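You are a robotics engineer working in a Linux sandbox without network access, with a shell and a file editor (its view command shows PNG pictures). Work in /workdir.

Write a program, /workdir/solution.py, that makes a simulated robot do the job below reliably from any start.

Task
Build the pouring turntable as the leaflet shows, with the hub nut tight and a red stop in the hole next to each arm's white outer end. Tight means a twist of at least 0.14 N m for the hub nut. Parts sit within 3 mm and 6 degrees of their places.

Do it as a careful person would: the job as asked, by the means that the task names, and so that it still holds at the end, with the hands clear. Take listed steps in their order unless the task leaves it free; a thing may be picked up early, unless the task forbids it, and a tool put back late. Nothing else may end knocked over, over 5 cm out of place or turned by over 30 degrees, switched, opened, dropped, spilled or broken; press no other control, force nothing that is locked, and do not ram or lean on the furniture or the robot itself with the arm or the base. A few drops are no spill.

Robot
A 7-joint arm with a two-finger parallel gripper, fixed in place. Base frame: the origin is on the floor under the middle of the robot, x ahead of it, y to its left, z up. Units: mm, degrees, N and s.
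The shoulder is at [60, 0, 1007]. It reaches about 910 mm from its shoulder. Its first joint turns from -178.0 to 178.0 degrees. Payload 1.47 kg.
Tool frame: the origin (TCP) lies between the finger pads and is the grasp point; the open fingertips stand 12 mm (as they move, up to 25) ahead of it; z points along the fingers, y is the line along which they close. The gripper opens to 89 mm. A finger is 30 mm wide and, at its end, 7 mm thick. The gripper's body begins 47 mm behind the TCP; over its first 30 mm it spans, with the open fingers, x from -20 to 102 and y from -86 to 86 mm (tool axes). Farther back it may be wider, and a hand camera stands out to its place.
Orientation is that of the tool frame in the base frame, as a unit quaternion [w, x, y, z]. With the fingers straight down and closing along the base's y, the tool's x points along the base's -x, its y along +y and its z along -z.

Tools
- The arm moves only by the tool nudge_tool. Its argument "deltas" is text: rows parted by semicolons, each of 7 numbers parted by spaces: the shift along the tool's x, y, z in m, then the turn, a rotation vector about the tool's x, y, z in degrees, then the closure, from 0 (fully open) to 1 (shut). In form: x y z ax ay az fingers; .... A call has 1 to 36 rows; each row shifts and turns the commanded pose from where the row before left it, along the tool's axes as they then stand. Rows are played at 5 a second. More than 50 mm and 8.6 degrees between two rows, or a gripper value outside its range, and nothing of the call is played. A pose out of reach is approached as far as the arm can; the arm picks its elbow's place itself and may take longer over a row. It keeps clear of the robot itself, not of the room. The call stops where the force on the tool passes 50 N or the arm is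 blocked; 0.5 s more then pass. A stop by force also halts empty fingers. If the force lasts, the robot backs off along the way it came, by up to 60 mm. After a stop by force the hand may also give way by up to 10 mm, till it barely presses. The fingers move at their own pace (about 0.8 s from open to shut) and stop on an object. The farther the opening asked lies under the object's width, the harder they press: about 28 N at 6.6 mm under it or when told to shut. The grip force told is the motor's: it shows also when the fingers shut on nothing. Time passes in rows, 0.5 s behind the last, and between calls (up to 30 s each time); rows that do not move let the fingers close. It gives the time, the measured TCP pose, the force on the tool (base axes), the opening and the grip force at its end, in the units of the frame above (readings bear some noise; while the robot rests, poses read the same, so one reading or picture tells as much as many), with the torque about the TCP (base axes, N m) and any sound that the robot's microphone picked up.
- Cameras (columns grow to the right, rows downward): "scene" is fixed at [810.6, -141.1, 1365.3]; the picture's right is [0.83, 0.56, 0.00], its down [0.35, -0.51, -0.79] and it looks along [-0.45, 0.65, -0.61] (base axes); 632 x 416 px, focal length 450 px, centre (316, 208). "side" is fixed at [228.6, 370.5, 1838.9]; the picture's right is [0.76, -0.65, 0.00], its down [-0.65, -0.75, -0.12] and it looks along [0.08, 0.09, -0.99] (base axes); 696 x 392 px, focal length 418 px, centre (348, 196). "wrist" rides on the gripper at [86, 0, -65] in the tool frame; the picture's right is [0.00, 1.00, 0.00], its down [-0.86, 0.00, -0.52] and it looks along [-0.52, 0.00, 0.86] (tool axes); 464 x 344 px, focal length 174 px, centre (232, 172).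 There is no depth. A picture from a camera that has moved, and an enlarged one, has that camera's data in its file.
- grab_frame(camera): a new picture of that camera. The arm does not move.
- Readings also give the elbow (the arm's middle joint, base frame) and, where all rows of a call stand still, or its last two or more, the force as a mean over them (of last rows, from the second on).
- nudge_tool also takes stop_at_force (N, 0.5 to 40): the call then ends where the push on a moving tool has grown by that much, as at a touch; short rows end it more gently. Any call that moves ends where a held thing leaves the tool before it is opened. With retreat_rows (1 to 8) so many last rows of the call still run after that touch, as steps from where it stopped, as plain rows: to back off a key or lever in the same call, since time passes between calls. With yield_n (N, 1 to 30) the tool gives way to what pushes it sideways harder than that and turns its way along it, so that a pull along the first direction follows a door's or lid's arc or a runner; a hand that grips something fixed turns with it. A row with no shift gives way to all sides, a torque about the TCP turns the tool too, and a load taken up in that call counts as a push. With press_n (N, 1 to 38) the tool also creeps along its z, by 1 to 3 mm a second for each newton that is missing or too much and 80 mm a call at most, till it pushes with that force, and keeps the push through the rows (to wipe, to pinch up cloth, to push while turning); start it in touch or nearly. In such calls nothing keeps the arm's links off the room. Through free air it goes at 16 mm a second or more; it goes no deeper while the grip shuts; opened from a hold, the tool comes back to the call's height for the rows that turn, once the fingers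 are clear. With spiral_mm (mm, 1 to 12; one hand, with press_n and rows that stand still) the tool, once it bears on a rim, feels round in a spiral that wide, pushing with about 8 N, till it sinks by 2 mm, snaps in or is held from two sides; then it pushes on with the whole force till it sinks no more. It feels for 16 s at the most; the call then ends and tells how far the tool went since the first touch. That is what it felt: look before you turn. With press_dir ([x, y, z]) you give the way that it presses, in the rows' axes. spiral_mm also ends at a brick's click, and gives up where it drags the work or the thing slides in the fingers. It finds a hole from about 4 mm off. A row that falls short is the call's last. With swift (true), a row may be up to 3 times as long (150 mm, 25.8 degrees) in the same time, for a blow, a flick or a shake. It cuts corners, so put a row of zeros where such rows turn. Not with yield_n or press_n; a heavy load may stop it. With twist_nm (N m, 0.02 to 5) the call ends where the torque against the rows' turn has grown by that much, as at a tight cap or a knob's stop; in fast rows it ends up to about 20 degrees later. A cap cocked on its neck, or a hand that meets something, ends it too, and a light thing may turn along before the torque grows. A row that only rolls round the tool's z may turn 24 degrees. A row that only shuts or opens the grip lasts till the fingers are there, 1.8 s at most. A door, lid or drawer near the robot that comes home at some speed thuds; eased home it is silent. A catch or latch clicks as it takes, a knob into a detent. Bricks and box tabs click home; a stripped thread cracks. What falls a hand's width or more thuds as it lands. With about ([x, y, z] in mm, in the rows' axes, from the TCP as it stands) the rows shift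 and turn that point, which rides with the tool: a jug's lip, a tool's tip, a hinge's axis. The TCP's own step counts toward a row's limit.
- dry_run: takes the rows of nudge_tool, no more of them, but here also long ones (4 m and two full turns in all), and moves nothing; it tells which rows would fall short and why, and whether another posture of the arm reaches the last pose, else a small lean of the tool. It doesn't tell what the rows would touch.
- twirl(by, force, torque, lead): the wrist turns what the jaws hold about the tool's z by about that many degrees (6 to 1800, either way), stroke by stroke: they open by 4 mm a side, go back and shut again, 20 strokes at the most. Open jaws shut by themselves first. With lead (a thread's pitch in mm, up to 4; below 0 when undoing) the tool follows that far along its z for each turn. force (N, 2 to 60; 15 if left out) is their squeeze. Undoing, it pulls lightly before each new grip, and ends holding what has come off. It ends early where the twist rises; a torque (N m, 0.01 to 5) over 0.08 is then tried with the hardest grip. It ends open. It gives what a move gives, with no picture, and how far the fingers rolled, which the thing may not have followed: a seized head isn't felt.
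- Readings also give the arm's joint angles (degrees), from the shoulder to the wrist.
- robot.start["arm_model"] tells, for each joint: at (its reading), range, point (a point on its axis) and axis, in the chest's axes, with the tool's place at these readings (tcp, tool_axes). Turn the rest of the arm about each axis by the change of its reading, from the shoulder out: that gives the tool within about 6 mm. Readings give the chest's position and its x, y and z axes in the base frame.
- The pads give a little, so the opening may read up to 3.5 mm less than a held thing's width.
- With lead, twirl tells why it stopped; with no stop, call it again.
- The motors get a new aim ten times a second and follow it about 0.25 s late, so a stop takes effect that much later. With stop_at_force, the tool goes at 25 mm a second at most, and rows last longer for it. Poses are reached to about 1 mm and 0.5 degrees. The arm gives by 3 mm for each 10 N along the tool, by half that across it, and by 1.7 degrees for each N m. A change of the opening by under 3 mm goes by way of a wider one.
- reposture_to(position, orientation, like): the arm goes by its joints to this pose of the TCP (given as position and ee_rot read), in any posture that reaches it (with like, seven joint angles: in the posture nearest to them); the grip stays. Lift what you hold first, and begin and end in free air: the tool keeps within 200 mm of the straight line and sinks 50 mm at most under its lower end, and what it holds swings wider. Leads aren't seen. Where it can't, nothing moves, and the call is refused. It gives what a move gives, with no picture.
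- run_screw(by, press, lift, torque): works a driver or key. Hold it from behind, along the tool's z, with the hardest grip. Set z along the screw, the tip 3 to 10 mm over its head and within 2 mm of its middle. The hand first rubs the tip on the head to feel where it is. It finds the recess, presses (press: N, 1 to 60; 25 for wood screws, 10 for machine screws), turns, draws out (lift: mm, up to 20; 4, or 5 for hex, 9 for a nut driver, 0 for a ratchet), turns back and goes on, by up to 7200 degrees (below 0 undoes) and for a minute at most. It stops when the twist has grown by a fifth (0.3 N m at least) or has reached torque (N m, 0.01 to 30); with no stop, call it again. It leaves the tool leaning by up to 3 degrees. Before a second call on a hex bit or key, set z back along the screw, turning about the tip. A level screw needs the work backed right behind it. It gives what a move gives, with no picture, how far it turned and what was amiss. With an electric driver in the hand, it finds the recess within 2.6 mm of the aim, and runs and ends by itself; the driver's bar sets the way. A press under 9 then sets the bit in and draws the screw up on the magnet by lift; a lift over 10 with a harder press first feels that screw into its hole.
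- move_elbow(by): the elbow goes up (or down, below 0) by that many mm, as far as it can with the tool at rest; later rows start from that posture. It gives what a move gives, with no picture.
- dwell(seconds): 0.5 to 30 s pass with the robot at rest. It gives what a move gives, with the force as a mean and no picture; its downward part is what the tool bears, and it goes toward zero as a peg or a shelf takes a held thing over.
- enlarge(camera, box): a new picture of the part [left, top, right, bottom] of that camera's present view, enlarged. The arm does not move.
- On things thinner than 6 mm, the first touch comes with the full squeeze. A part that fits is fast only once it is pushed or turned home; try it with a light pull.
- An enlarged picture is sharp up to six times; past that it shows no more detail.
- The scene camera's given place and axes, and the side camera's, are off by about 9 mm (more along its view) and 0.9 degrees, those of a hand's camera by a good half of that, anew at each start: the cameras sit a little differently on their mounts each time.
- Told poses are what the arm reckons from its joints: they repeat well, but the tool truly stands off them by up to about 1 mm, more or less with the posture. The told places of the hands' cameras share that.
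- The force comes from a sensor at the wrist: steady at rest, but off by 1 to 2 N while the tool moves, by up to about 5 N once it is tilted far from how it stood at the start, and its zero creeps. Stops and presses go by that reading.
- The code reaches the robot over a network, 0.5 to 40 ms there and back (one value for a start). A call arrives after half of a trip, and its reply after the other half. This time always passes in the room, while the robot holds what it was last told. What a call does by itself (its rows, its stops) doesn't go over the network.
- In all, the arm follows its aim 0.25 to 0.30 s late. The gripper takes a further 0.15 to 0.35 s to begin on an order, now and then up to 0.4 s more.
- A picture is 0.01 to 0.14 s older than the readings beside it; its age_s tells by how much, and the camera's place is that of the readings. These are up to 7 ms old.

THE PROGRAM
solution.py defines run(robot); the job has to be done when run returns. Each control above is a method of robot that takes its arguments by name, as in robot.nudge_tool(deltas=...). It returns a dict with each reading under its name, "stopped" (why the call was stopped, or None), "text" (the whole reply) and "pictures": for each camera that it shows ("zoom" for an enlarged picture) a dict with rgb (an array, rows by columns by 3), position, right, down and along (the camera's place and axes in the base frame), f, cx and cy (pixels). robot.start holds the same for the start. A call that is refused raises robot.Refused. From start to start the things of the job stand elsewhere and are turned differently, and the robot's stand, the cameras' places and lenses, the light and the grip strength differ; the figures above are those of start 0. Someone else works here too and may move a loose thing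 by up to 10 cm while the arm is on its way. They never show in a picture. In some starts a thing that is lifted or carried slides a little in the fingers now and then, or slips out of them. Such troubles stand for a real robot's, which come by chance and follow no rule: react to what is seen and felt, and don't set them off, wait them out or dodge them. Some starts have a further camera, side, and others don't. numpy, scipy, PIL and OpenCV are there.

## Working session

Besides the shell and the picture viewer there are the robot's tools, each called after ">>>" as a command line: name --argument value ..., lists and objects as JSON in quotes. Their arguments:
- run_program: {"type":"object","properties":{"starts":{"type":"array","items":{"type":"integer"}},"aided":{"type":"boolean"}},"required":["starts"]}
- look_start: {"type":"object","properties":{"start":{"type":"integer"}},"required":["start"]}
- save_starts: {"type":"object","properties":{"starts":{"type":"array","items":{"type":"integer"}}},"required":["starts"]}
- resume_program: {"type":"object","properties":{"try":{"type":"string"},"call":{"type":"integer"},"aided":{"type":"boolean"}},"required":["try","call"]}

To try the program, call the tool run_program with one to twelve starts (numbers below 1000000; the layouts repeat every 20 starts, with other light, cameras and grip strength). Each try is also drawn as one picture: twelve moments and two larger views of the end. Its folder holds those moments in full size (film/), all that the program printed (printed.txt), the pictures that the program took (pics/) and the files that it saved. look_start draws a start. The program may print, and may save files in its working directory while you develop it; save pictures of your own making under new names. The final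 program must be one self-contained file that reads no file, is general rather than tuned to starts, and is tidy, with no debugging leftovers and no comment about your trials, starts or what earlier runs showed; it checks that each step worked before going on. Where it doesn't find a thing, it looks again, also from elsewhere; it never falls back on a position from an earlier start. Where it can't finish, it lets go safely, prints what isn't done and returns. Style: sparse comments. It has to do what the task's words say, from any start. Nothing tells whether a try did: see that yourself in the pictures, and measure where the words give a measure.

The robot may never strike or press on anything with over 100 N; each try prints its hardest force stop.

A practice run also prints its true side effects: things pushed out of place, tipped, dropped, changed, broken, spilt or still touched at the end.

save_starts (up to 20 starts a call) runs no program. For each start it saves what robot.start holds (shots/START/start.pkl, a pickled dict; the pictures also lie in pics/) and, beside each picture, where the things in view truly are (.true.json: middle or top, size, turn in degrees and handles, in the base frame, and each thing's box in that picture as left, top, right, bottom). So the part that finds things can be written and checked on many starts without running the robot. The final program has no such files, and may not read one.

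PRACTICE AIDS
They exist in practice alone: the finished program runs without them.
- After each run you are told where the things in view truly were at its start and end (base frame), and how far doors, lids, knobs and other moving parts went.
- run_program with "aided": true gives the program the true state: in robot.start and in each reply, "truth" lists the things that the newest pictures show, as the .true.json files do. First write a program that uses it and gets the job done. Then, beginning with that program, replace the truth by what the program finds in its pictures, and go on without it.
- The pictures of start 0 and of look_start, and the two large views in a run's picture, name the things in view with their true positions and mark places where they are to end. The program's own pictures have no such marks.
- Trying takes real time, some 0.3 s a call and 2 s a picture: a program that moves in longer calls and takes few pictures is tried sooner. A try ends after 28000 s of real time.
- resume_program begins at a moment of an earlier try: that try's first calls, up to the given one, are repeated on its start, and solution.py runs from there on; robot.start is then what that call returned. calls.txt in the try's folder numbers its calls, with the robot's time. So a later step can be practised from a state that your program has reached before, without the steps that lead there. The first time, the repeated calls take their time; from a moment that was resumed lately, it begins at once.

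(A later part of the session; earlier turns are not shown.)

```bash
cd /workdir/dev; cat p2_view.py p3_fit.py
```

```text
# ---------------------------------------------------------------- pictures

class Camera:
    """The wrist camera, with what has been learnt of its mount and colour cast."""

    def __init__(self, robot, arm):
        self.robot, self.arm = robot, arm
        self.mount, self.gain = Pose([0, 0, 0]), np.ones(3, np.float32)
        first = robot.start["pictures"]["wrist"]
        self.f, self.size = first["f"], np.array(first["rgb"].shape[1::-1], float)

    def take(self, target=None, radius=0.0):
        """A picture; with a target, enlarged to so many mm round it."""
        if target is None:
            return View(self, self.robot.grab_frame(camera="wrist")["pictures"]["wrist"])
        q = (self.arm.tool @ CAMERA @ self.mount).inv(target)
        q[2] = max(q[2], 1.0)
        half = self.size / 2 * np.clip(2 * self.f * radius * norm(q) / q[2] ** 2 / self.size[1], 1 / 6, 1)
        mid = np.clip(self.size / 2 + self.f * q[:2] / q[2], half, self.size - half)
        box = [int(round(v)) for v in (*(mid - half), *(mid + half))]
        return View(self, self.robot.enlarge(camera="wrist", box=box)["pictures"]["zoom"])


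class View:
    def __init__(self, camera, picture):
        self.camera, self.opening, self.reading = camera, camera.arm.opening, camera.arm.tool
        self.rgb = picture["rgb"].astype(np.float32)
        u, _, vt = np.linalg.svd(np.column_stack([picture[k] for k in ("right", "down", "along")]))
        self.told = Pose(picture["position"], u @ vt)
        self.tool = self.told @ CAMERA.inv
        self.f, self.centre = picture["f"], np.array([picture["cx"], picture["cy"]]) - 0.5

    @property
    def pose(self):
        return self.told @ self.camera.mount

    def pixels(self, points):
        q = self.pose.inv(points)
        return self.centre + self.f * q[..., :2] / np.maximum(q[..., 2:], 1.0)

    def at_height(self, points, z):
        """Where the lines of sight through points meet the height z."""
        eye = self.pose.p
        return eye + (points - eye) * (z - eye[2]) / (points[..., 2:] - eye[2])

    def margin(self, uv):
        return np.minimum(uv, np.array(self.rgb.shape[1::-1]) - 1 - uv).min(-1)

    def sample(self, uv):
        uv = uv.astype(np.float32)
        return cv2.remap(self.rgb, uv[..., 0], uv[..., 1], cv2.INTER_LINEAR,
                         borderMode=cv2.BORDER_REPLICATE) * self.camera.gain

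    def command(self, tool):
        """What to ask of the arm so that the tool, as this picture reckons it, comes to a pose."""
        return Pose(self.reading.p + tool.p - self.tool.p, tool.R @ self.tool.R.T @ self.reading.R)

    def shows(self, points, front=()):
        """Which points lie in the picture, and neither behind a finger nor behind a part in front."""
        eye, ends, uv = self.tool.inv(self.pose.p), self.tool.inv(points), self.pixels(points)
        seen = self.margin(uv) > 3
        for part in front:
            hull = cv2.convexHull(self.pixels(part.body).astype(np.float32))[:, 0]
            side = unit(np.roll(hull, -1, 0) - hull)
            seen &= ((uv[:, None] - hull) * side[:, ::-1] * [1, -1]).sum(2).max(1) > 4
        for side in ([1, 1, 1], [1, -1, 1]):
            for low, high in hand_boxes(self.opening)[:6]:
                t = (np.array([low - [1, 0.3, 1], high + 1])[:, None] - eye * side) / ((ends - eye) * side + 1e-9)
                seen &= t.min(0).max(1) > np.minimum(t.max(0).min(1), 1)
        return seen


def grid(frame, low, high, cell):
    """Points in the xy plane of a frame; x grows along the rows."""
    y, x = np.mgrid[low[1]:high[1]:cell, low[0]:high[0]:cell]
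    return frame(np.stack([x, y, 0 * x], -1))


def colours_at(views, points):
    """Colours on a grid, blended from pictures that were taken from one place, and where they are known."""
    colours, weights = 0, 1e-6
    for view in views:
        uv = view.pixels(points)
        weight = view.margin(uv).clip(0, 30)[..., None] * view.f ** 3 / 1e6
        colours, weights = colours + weight * view.sample(uv), weights + weight
    return (colours / weights).astype(np.float32), weights[..., 0] > 0.01


def hue_mask(colours, hue, spread, pale, deep):
    h, s, v = np.moveaxis(cv2.cvtColor(colours, cv2.COLOR_RGB2HSV), -1, 0)
    return (np.clip(2 - abs(wrap(h - hue)) / spread * 1.3, 0, 1) * np.clip(np.minimum(s - pale, deep - s) / 0.08, 0, 1)
            * (v > 18)).astype(np.float32)


def ring_mean(image, inner, outer, cell):
    n = int(outer / cell)
    r = np.hypot(*np.mgrid[-n:n + 1, -n:n + 1]) * cell
    kernel = ((r >= inner) & (r <= outer)).astype(np.float32)
    return cv2.filter2D(image, -1, kernel / kernel.sum())


def peaks(score, least, apart, most):
    score, found = score.astype(np.float32), []
    while score.max() > least and len(found) < most:
        found.append(np.unravel_index(score.argmax(), score.shape))
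        cv2.circle(score, (int(found[-1][1]), int(found[-1][0])), int(apart), -9, -1)
    return found


# ---------------------------------------------------------------- outlines and their fit
# An outline is rows of (point, tangent, tone). The tone is the colour step that is expected from
# the tangent's right to its left; zeros take any edge.

BLUR = 0.3  # pixels by which a whole outline may seem too wide
ANY, BRIGHT = np.zeros(3), unit(np.ones(3))
RED, YELLOW = unit(np.array([2.0, -1, -1])), unit(np.array([1.0, 0.3, -1.3]))


def circle(centre, radius, n, tone=ANY):
    a = np.arange(n) * 2 * np.pi / n
    out = np.column_stack([np.cos(a), np.sin(a), 0 * a])
    return np.hstack([centre + radius * out, np.cross(Z, out), np.tile(tone, (n, 1))])


def segment(a, b, n, tone=ANY):
    a, b = np.array(a, float), np.array(b, float)
    t = (np.arange(n)[:, None] + 0.5) / n
    return np.hstack([a + t * (b - a), np.tile([*unit(b - a), *tone], (n, 1))])


def moved(outline, pose):
    return np.hstack([pose(outline[:, :3]), outline[:, 3:6] @ pose.R.T, outline[:, 6:]])


def silhouette(profile, eye, tone):
    """The outer contour of a turned body; profile is (radius, z) from bottom to top."""
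    radii, heights = np.array(profile, float).T
    corners = np.array([(0, heights[0]), *profile, (0, heights[-1])], float)
    normals = unit(np.diff(corners, axis=0)[:, ::-1] * [1, -1])
    rows = []
    for k, (r, z) in enumerate(profile):
        ring = circle(z * Z, r, int(min(12 + 4 * r, 120)), tone)
        out, sight = np.cross(ring[:, 3:6], Z), eye - ring[:, :3]
        below, above = (((n[0] * out + n[1] * Z) * sight).sum(1) > 0 for n in normals[k:k + 2])
        ring[below, 3:6] *= -1
        rows.append(ring[below != above])
        nr, nz = normals[k + 1]
        cos = (r - nz * (eye[2] - z) / nr) / (np.hypot(*eye[:2]) + 1e-6) if nr > 0.1 else 2
        if abs(cos) < 1:
            for sign in (1, -1):
                out = level(heading(eye) + sign * np.degrees(np.arccos(cos)))
                a, b = (c[0] * out + c[1] * Z for c in corners[k + 1:k + 3][::sign])
                rows.append(segment(a, b, int(norm(np.cross(b - a, unit(eye - a))) / 1.2) + 1, tone))
    rows = np.vstack(rows)
    if len(profile) < 3:
        return rows
    ray = rows[:, None, :3] + np.arange(-36, 37, 1.5)[:, None] * unit(eye - rows[:, :3])[:, None]
    body = np.interp(ray[..., 2], heights + 1e-3 * np.arange(len(radii)), radii, left=0, right=0)
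    return rows[(np.hypot(ray[..., 0], ray[..., 1]) > body - 0.2).all(1)]


def box_edges(low, high, eye, tone):
    """The edges of a box that face the eye; tone is that of its outer contour."""
    ends, rows = np.array([low, high], float), []
    for k in range(3):
        i, j = (k + 1) % 3, (k + 2) % 3
        for m, n in np.ndindex(2, 2):
            a, b = ends.copy()
            a[i], a[j] = b[i], b[j] = ends[m, i], ends[n, j]
            faces = [(eye[i] - a[i]) * (m - 0.5) > 0, (eye[j] - a[j]) * (n - 0.5) > 0]
            if np.cross(b - a, ends.mean(0) - a) @ (eye - a) < 0:
                a, b = b, a
            if any(faces):
                rows.append(segment(a, b, int(norm(b - a) / 3), ANY if all(faces) else tone))
    return np.vstack(rows)


def edge_steps(view, outline, span):
    """The strength of the edge across each outline point, at offsets of up to span pixels."""
    uv = view.pixels(outline[:, :3])
    along = unit(view.pixels(outline[:, :3] + 0.1 * outline[:, 3:6]) - uv)
    across = along[:, ::-1] * [1, -1]
    offsets = np.arange(-round(span) - 2, round(span) + 2.1, 0.5)
    strip = uv[:, None] + offsets[:, None] * across[:, None]
    colours = sum(view.sample(strip + k * along[:, None]) for k in (-1.5, 0, 1.5)) / 3
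    step = 2 * gaussian_filter1d(colours, 1.5, axis=1, order=1)
    tone = outline[:, None, 6:]
    return uv, across, offsets, np.where(tone.any(2), (step * tone).sum(2), np.linalg.norm(step, axis=2))


def edge_score(kind, pose, view):
    outline = moved(kind.outline(pose.inv(view.pose.p))[::2], pose)
    return (edge_steps(view, outline, 2)[3].max(1).clip(0, 8) * view.shows(outline[:, :3])).sum()


def best_turn(kind, pose, views, turns):
    """The pose, turned about its axis so that its outline lies on the strongest edges."""
    poses = (pose @ Pose(0 * Z, rot(turn * Z)) for turn in turns)
    return max(poses, key=lambda pose: sum(edge_score(kind, pose, view) for view in views))


def find_edges(view, outline, span):
    """For each outline point the nearby edge: its pixel, its normal and a weight."""
    uv, across, offsets, step = edge_steps(view, outline, span)
    peak = (step >= np.roll(step, 1, 1)) & (step >= np.roll(step, -1, 1)) & (abs(offsets) <= span)
    k = np.argmax(peak * np.sqrt(step.clip(0)) * np.exp(-0.5 * (offsets / span) ** 2), 1).clip(1, len(offsets) - 2)
    a, b, c = (step[np.arange(len(k)), k + d] for d in (-1, 0, 1))
    offset = offsets[k] + (0.25 * (a - c) / np.minimum(a - 2 * b + c, -1e-6)).clip(-0.5, 0.5)
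    weight = peak[np.arange(len(k)), k] * np.clip((b - 1.2) / 3, 0, 1)
    return uv + offset[:, None] * across, across, weight


def solve(misfit, x, weight, scale, slack):
    """Robust least squares with a Gaussian prior; edge errors count as partly shared."""
    r, stiffness = misfit(x), 1 / np.square(slack)
    J = np.column_stack([(misfit(x + d) - r) / 0.01 for d in 0.01 * np.eye(len(x))])
    step = np.zeros(len(x))
    for _ in range(5):
        w = weight / (1 + ((r + J @ step) / scale) ** 2)
        w *= 300 / max(w.sum(), 30) / max(1.0, scale)
        step = -np.linalg.solve((J.T * w) @ J + np.diag(stiffness), (J.T * w) @ r + stiffness * x)
    return x + step


def fit(kind, guess, views, slack, axes=np.eye(3), spans=(4, 2.5, 1.5, 0.8, 0.5), front=()):
    """The pose near guess that matches the pictures, and the share of the outline that does.

    slack is how far the guess may be off, along and then about the axes; parts in front hide it."""
    pivot = guess(kind.middle)

    def pose_at(x):
        R = rot(axes @ x[3:6]) @ guess.R
        return Pose(pivot + axes @ x[:3] - R @ kind.middle, R)

    x, share = np.zeros(7), 0.0
    for span in spans:
        pose, found = pose_at(x), []
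        for view in views:
            outline = kind.outline(pose.inv(view.pose.p))
            outline = outline[view.shows(pose(outline[:, :3]), front)]
            pixels = max(2.0, span * view.f / max(norm(view.pose.p - pivot), 50))
            if len(outline) > 8:
                found.append((view, outline[:, :3], *find_edges(view, moved(outline, pose), pixels)))
        if not found:
            return guess, 0.0

        def misfit(x):
            at = pose_at(x)
            return np.concatenate([((v.pixels(at(p)) - uv) * n).sum(1) for v, p, uv, n, _ in found]) + x[6]

        weight = np.concatenate([f[-1] for f in found])
        x = solve(misfit, x, weight, pixels / 4, (*slack, BLUR))
        share = float((weight * (abs(misfit(x)) < max(0.7, pixels / 2.5))).sum() / max(len(weight), 40))
    return pose_at(x), share


def finger_edges(opening):
    w, tip = opening / 2, fingertip(opening)
    lines = [((13.3, w + 2, tip), (13.3, w + 5.5, tip), 8), ((-11, w, tip - 1.5), (11, w, tip - 1.5), 25),
             ((-14.4, w, tip - 28), (-14.4, w, tip - 5), 25), ((15, w + 7.25, tip - 1), (15, w + 7.25, tip - 8), 12)]
    left = [segment(b, a, n, -BRIGHT) for a, b, n in lines]
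    return np.vstack(left + [segment(a * (1 - 2 * Y), b * (1 - 2 * Y), n, -BRIGHT) for a, b, n in lines])


def calibrate(camera, base_views, finger_views, base):
    """Finds the camera's true mount, and the base, from views of the base's plate and of the fingers."""
    def place(x):
        camera.mount = Pose(x[3:6], rot(x[6:]))
        return ([circle(base + x[:3], PLATE_RADIUS, 120, BRIGHT)] * len(base_views)
                + [moved(finger_edges(view.opening), view.tool) for view in finger_views])

    x = np.zeros(9)
    for k, span in enumerate((16, 10, 6, 4, 4, 3, 3)):
        views = base_views + finger_views * (k > 3)
        found = [find_edges(view, outline, span) for view, outline in zip(views, place(x))]
        weight = np.concatenate([f[2] * (view.shows(outline[:, :3]) if view in base_views else 1)
                                 for view, outline, f in zip(views, place(x), found)])

        def misfit(x):
            return np.concatenate([((view.pixels(outline[:, :3]) - uv) * n).sum(1)
                                   for view, outline, (uv, n, _) in zip(views, place(x), found)])

        x = solve(misfit, x, weight, span / 4, [50, 50, 50, 8, 8, 8, 1, 1, 1])
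    return base + x[:3], float((weight * (abs(misfit(x)) < 1.5)).sum() / max(weight.sum(), 80 * len(base_views)))
```

```bash
cd /workdir/dev; cat p4_parts.py
```

```text
# ---------------------------------------------------------------- the parts
# A part's origin is the middle of its underside. Heights on the spindle count from the base's plate.

PLATE_RADIUS, PLATE_HEIGHT, SPINDLE_TOP = 84.0, 20.0, 60.0
BOARD_LOW, BOARD_HIGH, BOARD_THICKNESS = np.array([-439.5, -189.7]), np.array([439.5, 149.8]), 11.0
CELL, RELEASE = 1.5, 7.0
PROPPED = [0 * Z] + [tilt * level(a + tilt) for tilt in (15, 32) for a in range(0, 360, 45)]


def turned(profile, gap=3.5):
    """Points on a turned body whose profile is (radius, z) from bottom to top."""
    corners, rings = np.array([*profile, (0, profile[-1][1])], float), []
    for a, b in zip(corners, corners[1:]):
        for r, z in np.linspace(a, b, int(norm(b - a) / gap) + 1, endpoint=False):
            rings.append(circle(z * Z, r, int(2 * np.pi * r / gap) + 3)[:, :3])
    return np.vstack(rings)


def block(low, high, gap=3.5, top=True):
    """Points on the sides and the top of a box."""
    axes = [np.linspace(a, b, int((b - a) / gap) + 2) for a, b in zip(low, high)]
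    points = np.stack(np.meshgrid(*axes), -1).reshape(-1, 3)
    return points[(points == high)[:, :2 + top].any(1) | (points == low)[:, :2].any(1)]


class Kind:
    """How a part looks, how the pads may lie on its patch (x, z), and how it goes home."""
    turns, least_score, least_share, slack = (0,), 0.5, 0.45, (6, 6, 0.05, 1, 1, 5)
    tilts, shifts, leans, bite = (0, 10, 20, 30, 40), (0, -5, -10), (0,), 2
    rolls = seat_rolls = range(0, 360, 10)
    round, rests, props, rises, drop, sink, touch = False, [0 * Y], (), (0,), 0.0, 2.0, 3

    def mask(self, colours):
        return hue_mask(colours, *self.hue)

    def scores(self, colours, hidden):
        """How well the part, at each of its turns, matches a view from above."""
        mask, n = np.where(hidden, 0.35, self.mask(colours)), int(self.radius / CELL) + 6
        y, x = np.mgrid[-n:n + 1, -n:n + 1] * CELL
        if mask.max() < 0.5:
            return 0 * mask[None]
        scores = []
        for turn in self.turns:
            inside = self.covers(*np.moveaxis(np.stack([x, y, x], -1) @ rot(turn * Z), -1, 0)[:2]).astype(np.uint8)
            near, far = (cv2.dilate(inside, np.ones((3, 3), np.uint8), iterations=k) for k in (2, 4))
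            kernel = inside / inside.sum() - 0.7 * (far - near) / (far - near).sum()
            scores.append(cv2.filter2D(mask, -1, kernel))
        return np.array(scores)

    def covers(self, x, y):
        return np.hypot(x, y) < self.radius

    def guesses(self, pose, views):
        return [pose]

    @cached_property
    def grip(self):
        return np.mean(self.patch, 0)[1] * Z

    @cached_property
    def holds(self):
        """Poses of the tool on the part, before any roll, and their costs."""
        patch, tip = np.array([(x, 0, z) for x, z in self.patch]), fingertip(self.width)
        choices = np.array(list(product(self.tilts, self.shifts, (0, 1.5, 3, 4.5, 6, 7.5, 9, 12))))
        tools = Pose.stack([Pose(self.grip, tool_turn(0, tilt)) @ Pose([-shift, 0, depth - tip])
                            for tilt, shift, depth in choices])
        q = tools.inv(patch)
        cover = (np.minimum(15 - abs(q[..., 0]), tip - q[..., 2]) / self.bite).clip(0, 1).sum(1)
        cover /= cover.max()
        return tools[cover > 0.25], (2.5 * (1 - cover) ** 2 + 0.006 * abs(choices[:, 1]))[cover > 0.25]

    def turned_by(self, rolls):
        return Pose.stack([turned_about(self.grip, rot(roll * Z) @ rot(-lean * Y)) for roll in rolls for lean in self.leans])


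class Base(Kind):
    name, middle = "base", 0 * Z
    body = turned([(92, -PLATE_HEIGHT), (92, 0), (6, 0), (6, 50), (4, 50), (4, SPINDLE_TOP)], 4.5)

    def outline(self, eye):
        return circle(0 * Z, PLATE_RADIUS, 120, BRIGHT)


class Cage(Kind):
    name, count, hue, turns = "cage", 1, (186, 25, 0.25, 2), range(0, 60, 5)
    radius, seen_at, middle, width, entry, touch = 82, 8, 11 * Z, 32, 60, 9
    rings, props = [68 * level(a) for a in range(0, 360, 60)], PROPPED
    patch = [(0, z) for z in np.arange(6, 16.1, 1)]
    body = np.vstack([turned([(16, 0), (16, 16)])] + [turned([(13.4, 0), (13.4, 11)]) + c for c in rings]
                     + [block((16, -4, 5), (55, 4, 5.5)) @ rot(a * Z) for a in range(0, 360, 60)])

    def covers(self, x, y):
        a = np.radians(wrap(np.degrees(np.arctan2(y, x)), 60))
        x, y = np.hypot(x, y) * [np.cos(a), np.sin(a)]
        return (np.hypot(x, y) < 16) | ((abs(y) < 4) & (x < 56)) | (abs(np.hypot(x - 68, y) - 11.5) < 3)

    def outline(self, eye):
        rows = [circle(16 * Z, 6.4, 30, -BRIGHT), circle(16 * Z, 16, 40)]
        for c in self.rings:
            rows += [moved(silhouette([(13.4, 0), (13.4, 11)], eye - c, -RED)[::2], Pose(c)), circle(c + 11 * Z, 10.1, 20)]
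        return np.vstack(rows)


class Ball(Kind):
    name, count, least_share, round = "ball", 6, 0.4, True
    radius, seen_at, middle, width, entry, drop, sink = 9.5, 9.5, 9.5 * Z, 19, 6, 8.0, 0.0
    tilts, shifts, leans, bite, rises = (0,), (0, -4, 4, -7, 7, -9, 9), range(-24, 25, 8), 7, (0, 3, 6)
    patch = [(0, 9.5)]
    slack = (4, 4, 0.05, 0.01, 0.01, 0.01)
    body = turned([(9.5 * np.sin(a), 9.5 - 9.5 * np.cos(a)) for a in np.linspace(0.1, 3, 9)])

    def scores(self, colours, hidden):
        """A ball is grey, with a glint that outshines it all round."""
        sharp, soft = (cv2.GaussianBlur(np.log(colours.mean(2) + 15), (0, 0), blur) for blur in (0.7, 1.1))
        rim = np.max([np.roll(soft, np.round(3 * level(a)[:2]).astype(int), (0, 1)) for a in range(0, 360, 30)], 0)
        tinted = ring_mean(hue_mask(colours, 0, 999, 0.2, 2), 0, 7, CELL)
        return (0.12 + 2 * (sharp - rim) - tinted)[None] * ~hidden

    def guesses(self, pose, views):
        return [pose] + [pose + 4 * level(a) for a in range(0, 360, 60)]

    def outline(self, eye):
        sight = eye - self.middle
        sine = self.radius / norm(sight)
        rim = circle(self.radius * sine * Z, self.radius * np.sqrt(1 - sine ** 2), 48)
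        return moved(rim, Pose(self.middle, swing(Z, unit(sight))))

    def in_ring(self, centre, views):
        """A ball in one of the cage's rings hides the far side of that ring."""
        rim = np.vstack([circle(centre + z * Z, r, 72)[:, :3] for r, z in ((12.4, 11), (11.6, 11), (10.8, 11), (10.1, 9.5))])
        ball, teal = centre + self.middle - rim, []
        for view in views:
            sight = unit(view.pose.p - rim)
            behind = rim[(norm(np.cross(sight, ball)) < 8.6) & (dot(sight, ball) > 0) & view.shows(rim)]
            if len(behind):
                teal += list(CAGE.mask(view.sample(view.pixels(behind)[None]))[0])
        if not teal or 0.2 < np.mean(teal) < 0.8: note("  ring", len(teal), float(np.mean(teal or [9])))
        return len(teal) > 3 and bool(np.mean(teal) < 0.45)


class Platter(Kind):
    name, count, hue = "platter", 1, (39, 9, 0.18, 0.6)
    radius, seen_at, middle, width, entry, touch = 95, 6, 8 * Z, 32, 41, 9
    seat_rolls, props = range(0, 360, 90), PROPPED
    pins = [r * level(a) for a in range(0, 360, 90) for r in (44, 74)]
    patch = [(0, z) for z in np.arange(10, 30.1, 2)]
    body = np.vstack([turned([(95, 0), (95, 8)], 6), turned([(16, 8), (16, 30)])]
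                     + [turned([(3, 8), (3, 19)]) + c for c in pins])

    def outline(self, eye):
        pins = [moved(silhouette([(3, 8), (3, 17.5)], eye - c, -unit(YELLOW + BRIGHT)), Pose(c)) for c in self.pins]
        return np.vstack([silhouette([(95, 0), (95, 8)], eye, YELLOW), circle(30 * Z, 6.35, 30, -BRIGHT),
                          circle(30 * Z, 16, 40), *pins])

    def guesses(self, pose, views):
        pose = fit(self, pose, views, (6, 6, 0.05, 0.1, 0.1, 0.01), spans=(6, 3, 1.5))[0]
        turns = np.arange(0, 90, 1.0)
        posts = np.array([[rot(turn * Z) @ (c + z * Z) for c in self.pins for z in (10, 14, 18)] for turn in turns])
        wood = sum(self.mask(view.sample(view.pixels(pose(posts)))).mean(1) for view in views)
        dark = sum(np.log(view.sample(view.pixels(pose(posts))) + 10).mean((1, 2)) for view in views)
        return [pose @ Pose([0, 0, 0], rot(turns[gaussian_filter1d(wood + dark, 1, mode="wrap").argmin()] * Z))]


class Turned(Kind):
    """A round part, which may stand, lean or lie."""
    round, tilts, shifts = True, range(-180, 180, 10), (0, -5, 5, -10, 10)

    def tilted(self, pose, view, tilt, step):
        """Poses with this tilt that rest on the same ground as pose, and are seen at the same place."""
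        rise = -((self.body - self.middle) @ rot(tilt * Y)[2]).min()
        middle = view.at_height(pose(self.seen_at * Z), pose.p[2] + rise)
        turns = (rot(yaw * Z) @ rot(tilt * Y) for yaw in range(0, 360 if tilt % 180 else 1, step))
        return [Pose(middle - R @ self.middle, R) for R in turns]


class Nut(Turned):
    name, count, hue, least_score = "hub nut", 1, (42, 14, 0.42, 2), 0.35
    rests = [0 * Y, 90 * Y]
    radius, seen_at, middle, width, entry, drop = 14.5, 15, 11.3 * Z, 30, 4, 6.5
    profile = [(9, 0), (9, 5.3), (14.5, 5.3), (14.5, 17.3)]
    patch = [(0, z) for z in np.arange(5.3, 17.4, 1)]
    slack = (6, 6, 5, 15, 15, 15)
    body = turned([(9, 0), (9, 5), (15, 5.3), (15, 17.3)])

    def mask(self, colours):
        glare = hue_mask(colours, 56, 12, 0.2, 2) * (colours[..., 1] > 215)
        return np.maximum(super().mask(colours), glare)

    def outline(self, eye):
        rows = [silhouette(self.profile, eye, YELLOW)]
        for radius, z in (self.profile[-1], self.profile[0]):
            if (eye[2] - z) * np.sign(z - 1) > 0.15 * norm(eye):
                rows += [circle(z * Z, radius, 50), circle(z * Z, 4.2, 40)]
        return np.vstack(rows)

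    def guesses(self, pose, views):
        return [guess for tilt in (0, 35, 65, 90, 180) for guess in self.tilted(pose, views[0], tilt, 45)]


class Beam(Kind):
    """One of the turntable's arms; x points to its white end."""
    name, count, hue, turns = "arm", 4, (21, 9, 0.24, 0.66), range(0, 180, 6)
    rolls, seat_rolls = (0, 180), (0,)
    tilts, shifts = (*range(-32, 33, 8), -44, 44, -56, 56), (0, -10, 10, -25, 25, -40, 40, -55, 55, -70, 70)
    radius, seen_at, middle, width, entry, sink, touch = 54, 10, 7 * Z, 24, 11, 1.0, 4
    holes = [(-39, 3.3), (-9, 3.3), (17, 4.3), (40, 4.3)]
    patch = [(x, z) for x in np.arange(-50, 51, 4) for z in (1, 4, 7, 10, 13)]
    grip = np.array([-18.0, 0, 7])
    slack, props = (6, 6, 4, 3, 5, 5), list(product((0, 45, 90, -45), (0, 20, -20), (0,)))
    flip = turned_about(middle, rot(180 * X))
    body = block((-52, -12, 0), (52, 12, 14))

    def covers(self, x, y):
        return (abs(x) < 49) & (abs(y) < 12)

    def outline(self, eye):
        if eye[2] < 7:
            return moved(self.outline(self.flip(eye)), self.flip)
        rows, side = [box_edges((-52, -12, 0), (52, 12, 14), eye, ANY)], np.copysign(1, eye[1])
        if eye[2] > 14 + 0.25 * norm(eye):
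            rows += [segment((46.5, 12, 14), (46.5, -12, 14), 16, BRIGHT)]
            rows += [circle(np.array([x, 0, 14]), r, 20, -BRIGHT) for x, r in self.holes]
        if abs(eye[1]) > 12 + 0.5 * norm(eye):
            rows += [segment((46.5, 12 * side, 7 - 7 * side), (46.5, 12 * side, 7 + 7 * side), 10, BRIGHT)]
        return np.vstack(rows)

    def guesses(self, pose, views):
        return [pose @ Pose([3, 0, 0]), pose @ Pose([-3, 0, 0], rot(180 * Z))]


class Edgewise(Beam):
    """An arm on its narrow side. It is set down aslant, and so falls flat."""
    width, grip, rests = 14, 13 * Z, [45 * X, -45 * X]
    patch = [(x, z) for x in np.arange(-50, 51, 4) for z in (6, 9, 12, 15, 18)]

    @cached_property
    def holds(self):
        tools, costs = Beam.holds.func(self)
        sides = Pose.stack([turned_about(self.middle, rot(turn * X)) for turn in (90, -90)])
        return (sides[:, None] @ tools).flat, np.tile(costs, 2)


class Stop(Turned):
    name, count, hue, rests = "stop", 4, (1, 11, 0.45, 2), [90 * Y, 0 * Y]
    radius, seen_at, middle, width, entry, drop, sink = 8, 18, 23 * Z, 16, 10, 2.0, 0.0
    profile = [(2.5, 0), (4, 2.5), (4, 12), (8, 12), (8, 32.5), (6.5, 34)]
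    patch = [(0, z) for z in np.arange(12, 32.1, 2)]
    slack = (4, 4, 4, 12, 12, 12)
    body = turned(profile, 2.5)

    def outline(self, eye):
        rows = [silhouette(self.profile, eye, RED)]
        if eye[2] > 60:
            rows += [circle(34 * Z, 6.5, 20)]
        if eye[2] < -0.8 * norm(eye):
            rows += [circle(0 * Z, 2.5, 8), circle(12 * Z, 4, 12)]
        return np.vstack(rows)

    def guesses(self, pose, views):
        """For each likely tilt, the poses that cover the most red."""
        pin, head = turned([(2, 1), (2, 10)], 2.5), turned([(6.5, 13), (6.5, 33)], 4.5)
        best = []
        for tilt in (0, 50, 90, 180)[:2 + len(views)]:
            poses = self.tilted(pose, views[0], tilt, 15)
            red = sum(self.mask(view.sample(view.pixels(np.array([p(points) for p in poses])))).mean(1)
                      for view in views for points in (pin, head, head))
            best += [poses[k] for k in np.argsort(-red)[:2]]
        return best


class Holder(Kind):
    name, count, hue, turns, least_score = "holder", 4, (37, 9, 0.18, 0.55), range(0, 90, 15), 0.65
    radius, seen_at, middle = 19, 12, 7 * Z
    slack = (6, 6, 0.5, 0.1, 0.1, 5)
    body = block((-13, -13, 0), (13, 13, 14))

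    def covers(self, x, y):
        return (np.maximum(abs(x), abs(y)) < 13) & (np.hypot(x, y) > 8)

    def outline(self, eye):
        return box_edges((-13, -13, 0), (13, 13, 14), eye, YELLOW)


CAGE, BALL, PLATTER, NUT, BEAM, STOP, HOLDER = KINDS = Cage(), Ball(), Platter(), Nut(), Beam(), Stop(), Holder()


class Part:
    def __init__(self, kind, pose, share=1.0):
        if kind.round:
            pose = Pose(pose.p, swing(Z, pose.axis) @ rot(heading(pose.axis) * Z))
        if kind is BEAM and pose.axis[2] < 0:
            pose = pose @ kind.flip
        self.kind, self.pose, self.share = kind, pose, share

    @property
    def middle(self):
        return self.pose(self.kind.middle)

    @property
    def body(self):
        return self.pose(self.kind.body)


class Seat(Part):
    """Where a part belongs on its parent; the root is the cage or the platter that it turns with."""
    share = 1.0

    def __init__(self, kind, parent, offset):
        self.kind, self.parent, self.offset, self.filled = kind, parent, offset, False
        self.root = parent.root if parent and parent.parent else self

    @property
    def pose(self):
        return self.parent.pose @ self.offset if self.parent else self.offset

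    @property
    def goal(self):
        """Where the part is let go."""
        return self.pose + self.kind.drop * Z


class Deck(Platter):
    """The platter with the arms that are on it."""

    def __init__(self, arms):
        self.arms = arms

    def outline(self, eye):
        rows = super().outline(eye)
        for arm in self.arms:
            rows = rows[~BEAM.covers(*arm.inv(rows[:, :3]).T[:2]) & (norm(rows[:, :2]) > 20)]
        return np.vstack([rows] + [moved(BEAM.outline(arm.inv(eye)), arm) for arm in self.arms])


class Board(Kind):
    """The board under the base; its frame has the origin below the spindle and y towards the leaflet."""
    middle = 0 * Z

    def outline(self, eye):
        edges = box_edges((*BOARD_LOW, -BOARD_THICKNESS), (*BOARD_HIGH, 0), eye, -BRIGHT)
        return edges[edges[:, 6:].any(1)][::2]


BOARD, BASE, EDGEWISE = Board(), Base(), Edgewise()
```

```bash
cd /workdir/dev; cat p5_scene.py
```

```text
# ---------------------------------------------------------------- the bench

def find_base(view, height):
    """Places where the base's plate may be; it is known by the dark rim round it."""
    points = grid(Pose(view.pose.p * [1, 1, 0] + height * Z), (-600, -600), (600, 600), 2.0)
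    uv = view.pixels(points)
    slope = np.stack(np.gradient(cv2.GaussianBlur(np.log(view.sample(uv).mean(2) + 10), (0, 0), 0.8)), -1)
    slope /= norm(slope)[..., None] + 0.02
    out, radii = np.moveaxis(np.mgrid[-96:97:2, -96:97:2], 0, -1), PLATE_RADIUS + np.arange(-8, 9, 2)
    rings = [abs(norm(out) - radius) < 2 for radius in radii]
    scores = -np.array([sum(cv2.filter2D(slope[..., k], -1, ring * unit(out)[..., k] / ring.sum()) for k in (0, 1))
                        for ring in rings])
    reach, eye = norm((points - SHOULDER)[..., :2]), view.pose.p
    spots = peaks(scores.max(0) * (view.margin(uv) > 15) * (reach > 300) * (reach < 850), 0.35, 50, 3)
    return [eye + (points[y, x] - eye) * PLATE_RADIUS / radii[scores[:, y, x].argmax()] for y, x in spots]


def find_board(view, base):
    """The board's frame; the camera's colour cast is taken from its grey."""
    origin = base - PLATE_HEIGHT * Z
    guess = best_turn(BOARD, Pose(origin), [view], bearing(base) - 90 + np.arange(-80, 80, 0.5))
    board = fit(BOARD, guess, [view], (0.1, 0.1, 0.1, 0.01, 0.01, 2), spans=(8, 4))[0]
    grey = view.sample(view.pixels(grid(board, BOARD_LOW + 30, BOARD_HIGH - 30, 15))).reshape(-1, 3) + 1
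    view.camera.gain /= np.median(grey / grey.mean(1, keepdims=True), 0)
    return Pose(origin, rot(heading(board.R[:, 0]) * Z))


class Bench:
    """What is known of the board and of the parts that lie about or have been fitted."""
    LOW, HIGH = np.array([-560.0, -250.0]), np.array([560.0, 185.0])

    def __init__(self, board):
        self.board, self.loose, self.clutter = board, [], board.p
        self.wanted_gap = 1.0
        self.base = Seat(BASE, None, board + PLATE_HEIGHT * Z)
        self.base.filled = True
        self.cage = Seat(CAGE, self.base, Pose(0 * Z))
        self.platter = Seat(PLATTER, self.base, Pose(2 * BALL.radius * Z, rot(45 * Z)))
        arms = [Seat(BEAM, self.platter, Pose(83 * level(a) + 8 * Z, rot(a * Z))) for a in range(0, 360, 90)]
        self.seats = [self.base, self.cage, *(Seat(BALL, self.cage, Pose(ring)) for ring in CAGE.rings),
                      self.platter, Seat(NUT, self.platter, Pose(30.3 * Z)),
                      *arms, *(Seat(STOP, arm, Pose([40, 0, 2])) for arm in arms)]
        self.rim = block((*BOARD_LOW, -4), (*BOARD_HIGH, 0), 3, top=False)

    @property
    def plate(self):
        return self.base.pose

    @property
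    def fitted(self):
        return [seat for seat in self.seats if seat.filled]

    @property
    def free(self):
        return [seat for seat in self.seats if not seat.filled]

    def known(self, kind):
        return [part for part in self.loose if part.kind is kind and part.share > kind.least_share]

    def follow(self, root, pose):
        """Takes over where the cage or the platter is; the base may have slid under it."""
        self.base.offset += (pose.p - self.plate.p) * [1, 1, 0]
        root.offset = Pose(root.offset.p, rot(heading(pose.R[:, 0] @ self.plate.R) * Z))

    def ground(self, points, inset=0.0):
        """The height of the table, the board or the turntable's top under points."""
        q, radius = self.board.inv(points)[..., :2], norm((points - self.plate.p)[..., :2])
        flat = self.board.p[2] - BOARD_THICKNESS * ((q < BOARD_LOW + inset) | (q > BOARD_HIGH - inset)).any(-1)
        return np.where(radius < 92 - inset, self.platter.pose.p[2] + 8 if self.platter.filled else self.plate.p[2], flat)

    def lift(self, body):
        return (body[:, 2] - self.ground(body, 2)).min()

    def supports(self, view, point, rise):
        """Heights of what a thing may rest on that is seen towards point, rise above its foot."""
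        levels = (self.board.p[2] - BOARD_THICKNESS, self.board.p[2], float(self.ground(self.plate.p)))
        near = circle(0 * Z, 14, 6)[:, :3]
        return [z for z in levels if z in self.ground(view.at_height(point, z + rise) + near)] or levels[1:2]

    def overhead(self, point):
        """The fitted parts that can hide a thing at this point from above."""
        return [seat for seat in self.fitted if seat.root is self.platter and seat.pose.p[2] > point[2] + 8]

    def spot(self, kind, views, low, high, rise):
        """Rough poses of what looks like this kind within a rectangle of the board's frame, rise above it."""
        frame = self.board + (rise + kind.seen_at) * Z
        points = grid(frame, low, high, CELL)
        colours, known = colours_at(views, points)
        hidden = np.zeros(known.shape, np.uint8)
        for body in [self.plate(Z * np.c_[0:61:5])] + [
                seat.body for seat in self.fitted if seat.kind is (PLATTER if kind is HOLDER else kind)]:
            cells = (frame.inv(views[0].at_height(body, frame.p[2]))[:, :2] - low) / CELL
            cv2.fillConvexPoly(hidden, cv2.convexHull(cells.round().astype(np.int32)), 1)
        scores = kind.scores(colours, cv2.dilate(hidden, np.ones((7, 7), np.uint8)) > 0)
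        score = scores.max(0) * cv2.erode(known.astype(np.uint8), np.ones((9, 9), np.uint8))
        if rise:
            score *= norm((points - self.plate.p)[..., :2]) < 120
        spots = []
        for y, x in peaks(score, kind.least_score, min(1.5 * kind.radius, 22 if kind is BEAM else 120) / CELL, 24):
            point = points[y, x]
            if all(norm((pose(kind.body) - point)[:, :2]).min() > 7 for pose, _ in spots):
                if any(view.shows(point[None])[0] for view in views) and len(spots) < kind.count + 3:
                    turn = kind.turns[scores[:, y, x].argmax()]
                    spots.append((Pose(point - kind.seen_at * Z, self.board.R @ rot(turn * Z)), score[y, x]))
        return spots

    def measure(self, kind, spot, views):
        """A spotted part, with its pose fitted to the pictures; it was spotted in the first."""
        def best(guesses, slack, spans, most_lift):
            fits = (fit(kind, guess, views, slack, spans=spans, front=self.overhead(guess(kind.middle))) for guess in guesses)
            return sorted(fits, key=lambda f: 0.3 * (not -3.5 < self.lift(f[0](kind.body)) < most_lift) - f[1])[:3]

        def placed(rise, R):
            return [Pose(views[0].at_height(seen, z + rise + kind.seen_at) - kind.seen_at * R[:, 2], R)
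                    for z in self.supports(views[0], seen, kind.seen_at)]

        seen, loose = spot(kind.seen_at * Z), (10, 10, 12, 12, 12, 10)
        slacks = [np.multiply(kind.slack, [1, 1, 0.03, 0.1, 0.1, 1]), kind.slack][:len(views)]
        guesses = [guess for pose in placed(0, spot.R) for guess in kind.guesses(pose, views)]
        guesses = [pose for slack in slacks for pose, _ in best(guesses, slack, (5, 2.5), 3.5)]
        pose, share = best(guesses, slacks[-1], (2.5, 1.5, 0.8, 0.5), 3.5)[0]
        if share < 0.8 and kind.props:
            guesses = [pose for rise in (6, 24) for turn in kind.props for pose in placed(rise, spot.R @ rot(turn))]
            guesses = [guess for pose, _ in best(guesses, loose, (16, 10, 6, 3), 25) for guess in kind.guesses(pose, views)]
            guesses += [part.pose for part in self.known(kind) if norm((part.middle - seen)[:2]) < kind.radius / 2]
            other, more = best(guesses, loose, (5, 2.5, 1.5, 0.8, 0.5), 25)[0]
            if more > share + 0.1:
                pose, share = other, more
        lift, middle = self.lift(pose(kind.body)), pose(kind.middle)
        if abs(lift) < 3.5:
            pose += views[0].at_height(middle, middle[2] - lift) - middle
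        return Part(kind, pose, share)

    def find(self, kind, tiles, others, low, high):
        """The loose parts of a kind in a rectangle; the large ones are also sought at the turntable's height."""
        def same(part, view, better):
            body = part.body[view.shows(part.body)]
            return norm(better.middle - part.middle) < 12 or (
                len(body) and kind.props and view.shows(body, [better]).mean() < 0.4)

        wanted = any(seat.kind is kind for seat in self.free)
        rises = [0] + [self.ground(self.plate.p) + 12 - self.board.p[2]] * bool(kind.props)
        fits, found = [], []
        for (group, rest), rise in product(((tiles, others), (others, tiles)), rises):
            if group and wanted or kind is HOLDER and group is tiles:
                for pose, score in self.spot(kind, group, low, high, rise):
                    if all(norm((p.middle - pose.p)[:2]) > 12 or rise and p.share < 0.6 for p, _ in fits):
                        tile = max(group, key=lambda view: view.margin(view.pixels(pose.p)) / view.f)
                        part = self.measure(kind, pose, [tile, *rest])
                        if part.share > kind.least_share or score > 0.8 and group is tiles:
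                            fits.append((part, tile))
        for part, view in sorted(fits, key=lambda f: -f[0].share):
            if not any(same(part, view, better) for better in self.fitted + found if better.kind is kind):
                found.append(part)
        return found

    def scan(self, tiles, others=(), centre=None, half=0.0):
        """Renews the loose parts, all or those round a centre, from tiles of one view and other views."""
        low, high = self.LOW, self.HIGH
        spans = (8, 5, 3, 1.5) if centre is None else (3, 1.5)
        board, share = fit(BOARD, self.board, [*tiles, *others], (0.5, 0.5, 0.01, 0.001, 0.001, 0.3), spans=spans)
        if share > 0.45:
            self.board = board
        if centre is not None:
            middle = self.board.inv(centre)[:2]
            low, high = np.maximum(low, middle - half - 30), np.minimum(high, middle + half + 30)
        for kind in KINDS:
            found = self.find(kind, tiles, others, low, high)
            kept = [p for p in self.loose if p.kind is not kind or (
                centre is not None and abs(self.board.inv(p.middle)[:2] - middle).max() > half - kind.radius / 2
                and all(norm(p.middle - q.middle) > 15 for q in found))]
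            self.loose = kept + found
        if centre is None:
            points = grid(self.board, BOARD_LOW, BOARD_HIGH, 2)
            points = points[ring_mean(hue_mask(colours_at(tiles, points)[0], 0, 999, 0.16, 2), 0, 12, 2) > 0.12]
            self.clutter = points[cKDTree(self.obstacles()[:, :2]).query(points[:, :2])[0] > 20]

    def others(self, part):
        return [other for other in self.loose if part is None or other.pose is not part.pose]

    def obstacles(self, but=None):
        return np.vstack([self.board(self.rim)] + [part.body for part in self.others(but) + self.fitted])

    def parkings(self, part):
        """Poses at a free, flat place in easy reach in which a part can be set down and gripped anew."""
        kind = part.kind
        places = grid(self.board, BOARD_LOW + 50, BOARD_HIGH - 50, 10).reshape(-1, 3)
        room = cKDTree(np.vstack([self.obstacles(but=part), self.clutter])[:, :2]).query(places[:, :2])[0]
        room = np.minimum(room, norm((places - self.plate.p)[:, :2]) - 140)
        cost = abs(norm((places - SHOULDER)[:, :2]) - 540) + norm(places - part.middle) / 3
        place = places[np.argmin(cost - 30 * room.clip(None, max(kind.radius + 5, 55)))]
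        aside = bearing(place) + np.copysign(90, wrap(bearing(place) - bearing(self.plate.p)))
        turns = [rot((aside + yaw) * Z) @ rot(rest) for rest in kind.rests for yaw in range(0, 360, 45)]
        poses = [Pose(place - (R @ kind.middle) * [1, 1, 0] - (kind.body @ R[2]).min() * Z, R) for R in turns]
        return [part.pose] if kind.radius > room.max() else poses

    def in_the_way(self, part):
        """Whether a loose part lies on the turntable, or could hardly be gripped once the platter is on."""
        reach = norm((part.body - self.plate.p)[:, :2]).min()
        if part.kind in (BALL, HOLDER) or part.share <= part.kind.least_share or reach > 135:
            return False
        if reach < 85 or part.middle[2] > self.plate.p[2] + 15:
            return True
        if part.kind is PLATTER or self.free[:1] != [self.platter]:
            return False
        self.platter.filled = True
        cost = min(plan_grasp(self, part, pose)[0] for pose in self.parkings(part)[::8])
        self.platter.filled = False
        note("  hemmed", part.kind.name, cost)
        return cost > 1.5

    def topmost(self, part):
        """The part, or a loose one that lies on it."""
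        plan = cKDTree(part.body[:, :2])
        for other in self.others(part):
            if other.kind is not HOLDER and other.share > 0.6 and other.middle[2] > part.middle[2] + 3:
                if (plan.query(other.body[:, :2])[0] < 1).sum() > 8:
                    return self.topmost(other)
        return part

    def adopt(self, part):
        """Counts a part as fitted if it has dropped into a free seat; the nut never gets there by itself."""
        for seat in self.free:
            if seat.kind is part.kind and seat.parent.filled and norm(part.middle - seat.middle) < 2.5:
                tilt, turn = between(part.pose.axis, Z), between(part.pose.R[:, 0], seat.pose.R[:, 0])
                if {CAGE: tilt < 2, PLATTER: tilt < 2, BEAM: max(tilt, turn) < 3.5, STOP: tilt < 7}.get(part.kind):
                    if seat is seat.root:
                        self.follow(seat, part.pose)
                    seat.filled, self.loose = True, self.others(part)
                    note("ADOPTED", part.kind.name)
                    return True
        return False

    def freeing_turn(self, part):
        """The turn of the platter that takes its arms farthest from a part beside it."""
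        arms = np.array([heading(seat.pose.R[:, 0]) for seat in self.fitted if seat.kind is BEAM])
        out, turns = part.middle - self.plate.p, np.arange(-180, 180, 5)
        if not len(arms) or norm(out) > 220 or out[2] > 20:
            return 0
        return turns[np.argmax(abs(wrap(arms + turns[:, None] - heading(out))).min(1).clip(0, 100) - abs(turns) / 9)]

    def way_out(self, part, tool):
        """The shortest level shift that brings a gripped part out from under the turntable."""
        above = [seat.body for seat in self.overhead(part.middle)]
        if above:
            roof, points = cKDTree(np.vstack(above)[:, :2]), self.obstacles(but=part)
            shifts = [length * level(yaw) for length in range(0, 61, 5) for yaw in range(0, 360 if length else 1, 20)]
            for shift in shifts:
                if roof.query((part.body + shift)[:, :2])[0].min() > 4:
                    body, hand = part.body + shift + 3 * Z, Pose.stack([tool + shift + 3 * Z])
                    if not shift.any() or (cKDTree(points).query(body)[0].min() > 2
                                           and self.clearance(hand, points, part.kind.width, part.kind.width) > 0):
                        return shift
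        return 0 * Z

    def clearance(self, tools, points, width, opening):
        """The least gaps round hands that shut from opening to width: to points, the ground and the leaflet."""
        boxes, gaps = hand_boxes(opening), np.full(len(tools.p), 8.0)
        boxes[:2, 0, 1], boxes[0, 1, 2] = width / 2, fingertip(width)
        for (low, high), spare in zip(boxes, (0, 0, 1, 2, 3, 5, 6, 8, 10)):
            box = tools(corners(low, high))
            q = self.board.inv(box)
            room = np.minimum(box[..., 2] - self.ground(box), 170 + 0.3 * q[..., 2] - q[..., 1])
            gaps = np.minimum(gaps, room.min(1) - spare)
            free = gaps > 0
            if not free.any():
                break
            near = (points > box[free].min((0, 1)) - spare - 8) & (points < box[free].max((0, 1)) + spare + 8)
            if near.all(1).any():
                q = tools[free].inv(points[near.all(1)])
                q[..., 1] = abs(q[..., 1])
                gaps[free] = np.minimum(gaps[free], norm(np.maximum(low - q, q - high).clip(0)).min(1) - spare)
        return gaps


# ---------------------------------------------------------------- choosing a grasp

BACK = 40.0


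def pose_cost(tools):
    tilt, hard = between(tools.axis, -Z), strain(tools)
    cost = 0.15 * (tilt / 30) ** 2 + 1.5 * hard ** 2 + 0.05 * (wrap(heading(tools.R[..., 0]) - bearing(tools.p)) / 90) ** 2
    return np.where((tilt < 62) & (hard < 1), cost, np.inf)


def with_gaps(bench, tools, costs, points, width, opening, bound):
    """The costs of poses with those of their tight gaps added; infinite from the bound on."""
    total, worth = np.full(len(costs), np.inf), costs < bound
    if worth.any():
        gaps = bench.clearance(tools[worth], points, width, opening)
        total[worth] = costs[worth] + np.where(gaps > 0.3, np.exp((1 - gaps.clip(0) / bench.wanted_gap) / 1.1), np.inf)
    return total


def seatings(kind, seat):
    """The poses in which a part may be let go at its seat, and their costs."""
    poses = seat @ kind.turned_by(kind.seat_rolls)
    rises = np.repeat(kind.rises, len(poses.p))
    return poses[np.tile(np.arange(len(poses.p)), len(kind.rises))] + rises[:, None] * Z, 0.1 * rises


def best_seating(bench, kind, grasp, seat):
    poses, costs = seatings(kind, seat)
    tools = poses @ grasp
    costs = with_gaps(bench, tools, costs + pose_cost(tools), bench.obstacles(), kind.width, kind.width + RELEASE, np.inf)
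    return poses[costs.argmin()] if costs.min() < np.inf else None


def unseen(bench, part, tools):
    """For each tool pose, whether the turntable would hide the part from the approaching camera."""
    cover = [seat.body for seat in bench.overhead(part.middle) if norm(part.middle - bench.plate.p) < 230]
    if not cover:
        return False
    sight = unit((tools @ Pose(-BACK * Z) @ CAMERA).p - part.middle)
    points = part.middle + np.arange(15, 90, 6)[:, None] * sight[..., None, :]
    return (cKDTree(np.vstack(cover)).query(points, distance_upper_bound=7)[0] < 7).any(-1)


def plan_grasp(bench, part, seat, axial=False):
    """The cheapest (cost, grasp, opening) that takes the part from where it is to the seat."""
    kind, points, best = part.kind, bench.obstacles(but=part), (np.inf, None, None)
    rolls = np.array(kind.rolls, float)
    if kind.round and between(part.pose.axis, Z) < 8:
        rolls += heading(bench.board.R[:, 0]) - heading(part.pose.R[:, 0])
    (holds, hold_costs), turns, (poses, rise_costs) = kind.holds, kind.turned_by(rolls), seatings(kind, seat)
    if axial:
        hold_costs = hold_costs + np.where((between(holds.axis, -Z) < 1) & (norm(holds.p[:, :2]) < 1), 0, np.inf)
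    if len(kind.seat_rolls) < len(kind.rolls):
        holds, hold_costs = (turns[:, None] @ holds).flat, np.tile(hold_costs, len(rolls))
        turns = kind.turned_by([0])
    grasps, places = turns @ holds[:, None], poses @ holds[:, None]
    picks = part.pose @ grasps
    pick_costs, place_costs = pose_cost(picks) + hold_costs[:, None], pose_cost(places) + rise_costs
    pick_costs += 1.5 * unseen(bench, part, picks)
    least = pick_costs.min(1) + place_costs.min(1)
    points = points[(norm(points - part.middle) < 230) | (norm(points - seat.p) < 230)]
    around = np.vstack([points, part.pose(kind.body[norm(kind.body[:, :2]) > 19 if kind in (CAGE, PLATTER) else []])])
    for k in np.argsort(least):
        if least[k] + 0.02 >= best[0]:
            break
        placing = None
        for play, extra in ((13, 0), (7, 0.25), (4, 1.0)):
            costs = with_gaps(bench, picks[k], pick_costs[k] + extra, around, kind.width, kind.width + play,
                              best[0] - place_costs[k].min())
            if costs.min() < np.inf and placing is None:
                placing = with_gaps(bench, places[k], place_costs[k], points, kind.width, kind.width + RELEASE,
                                    best[0] - pick_costs[k].min()).min()
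            if placing is not None and costs.min() + placing < best[0]:
                best = (costs.min() + placing, grasps[k, costs.argmin()], kind.width + play)
    return best


def plan_shove(bench, part):
    """The longest clear run of the shut fingers that pushes an arm lengthwise, but not towards the table's edge."""
    points, runs = bench.obstacles(but=part), []
    for side, tilt, turn, twist in product((0, 6, -6, 12, -12), (0, 20, 40, 55), (0, 180), (0, 90, -90)):
        yaw = heading(part.pose.R[:, 0]) + turn
        height = part.body[:, 2].min() + 3 + 15.5 * np.sin(np.radians(tilt))
        start = Pose([*part.middle[:2], height], rot(yaw * Z))(np.array([-66 if twist else -74, side, 0]))
        run = Pose.stack([Pose(start + s * level(yaw), tool_turn(yaw + twist, tilt)) for s in range(0, 81, 10)])
        run = run @ Pose(-fingertip(0) * Z)
        clear = (pose_cost(run) < np.inf) & (bench.clearance(run, points, 0, 0) > 0)
        clear &= bench.board.inv(run.p + 120 * level(yaw))[:, 1] > BOARD_LOW[1] - 20
        runs.append([run[k] for k in range(np.cumprod(clear).sum())])
    return max(runs, key=len)
```

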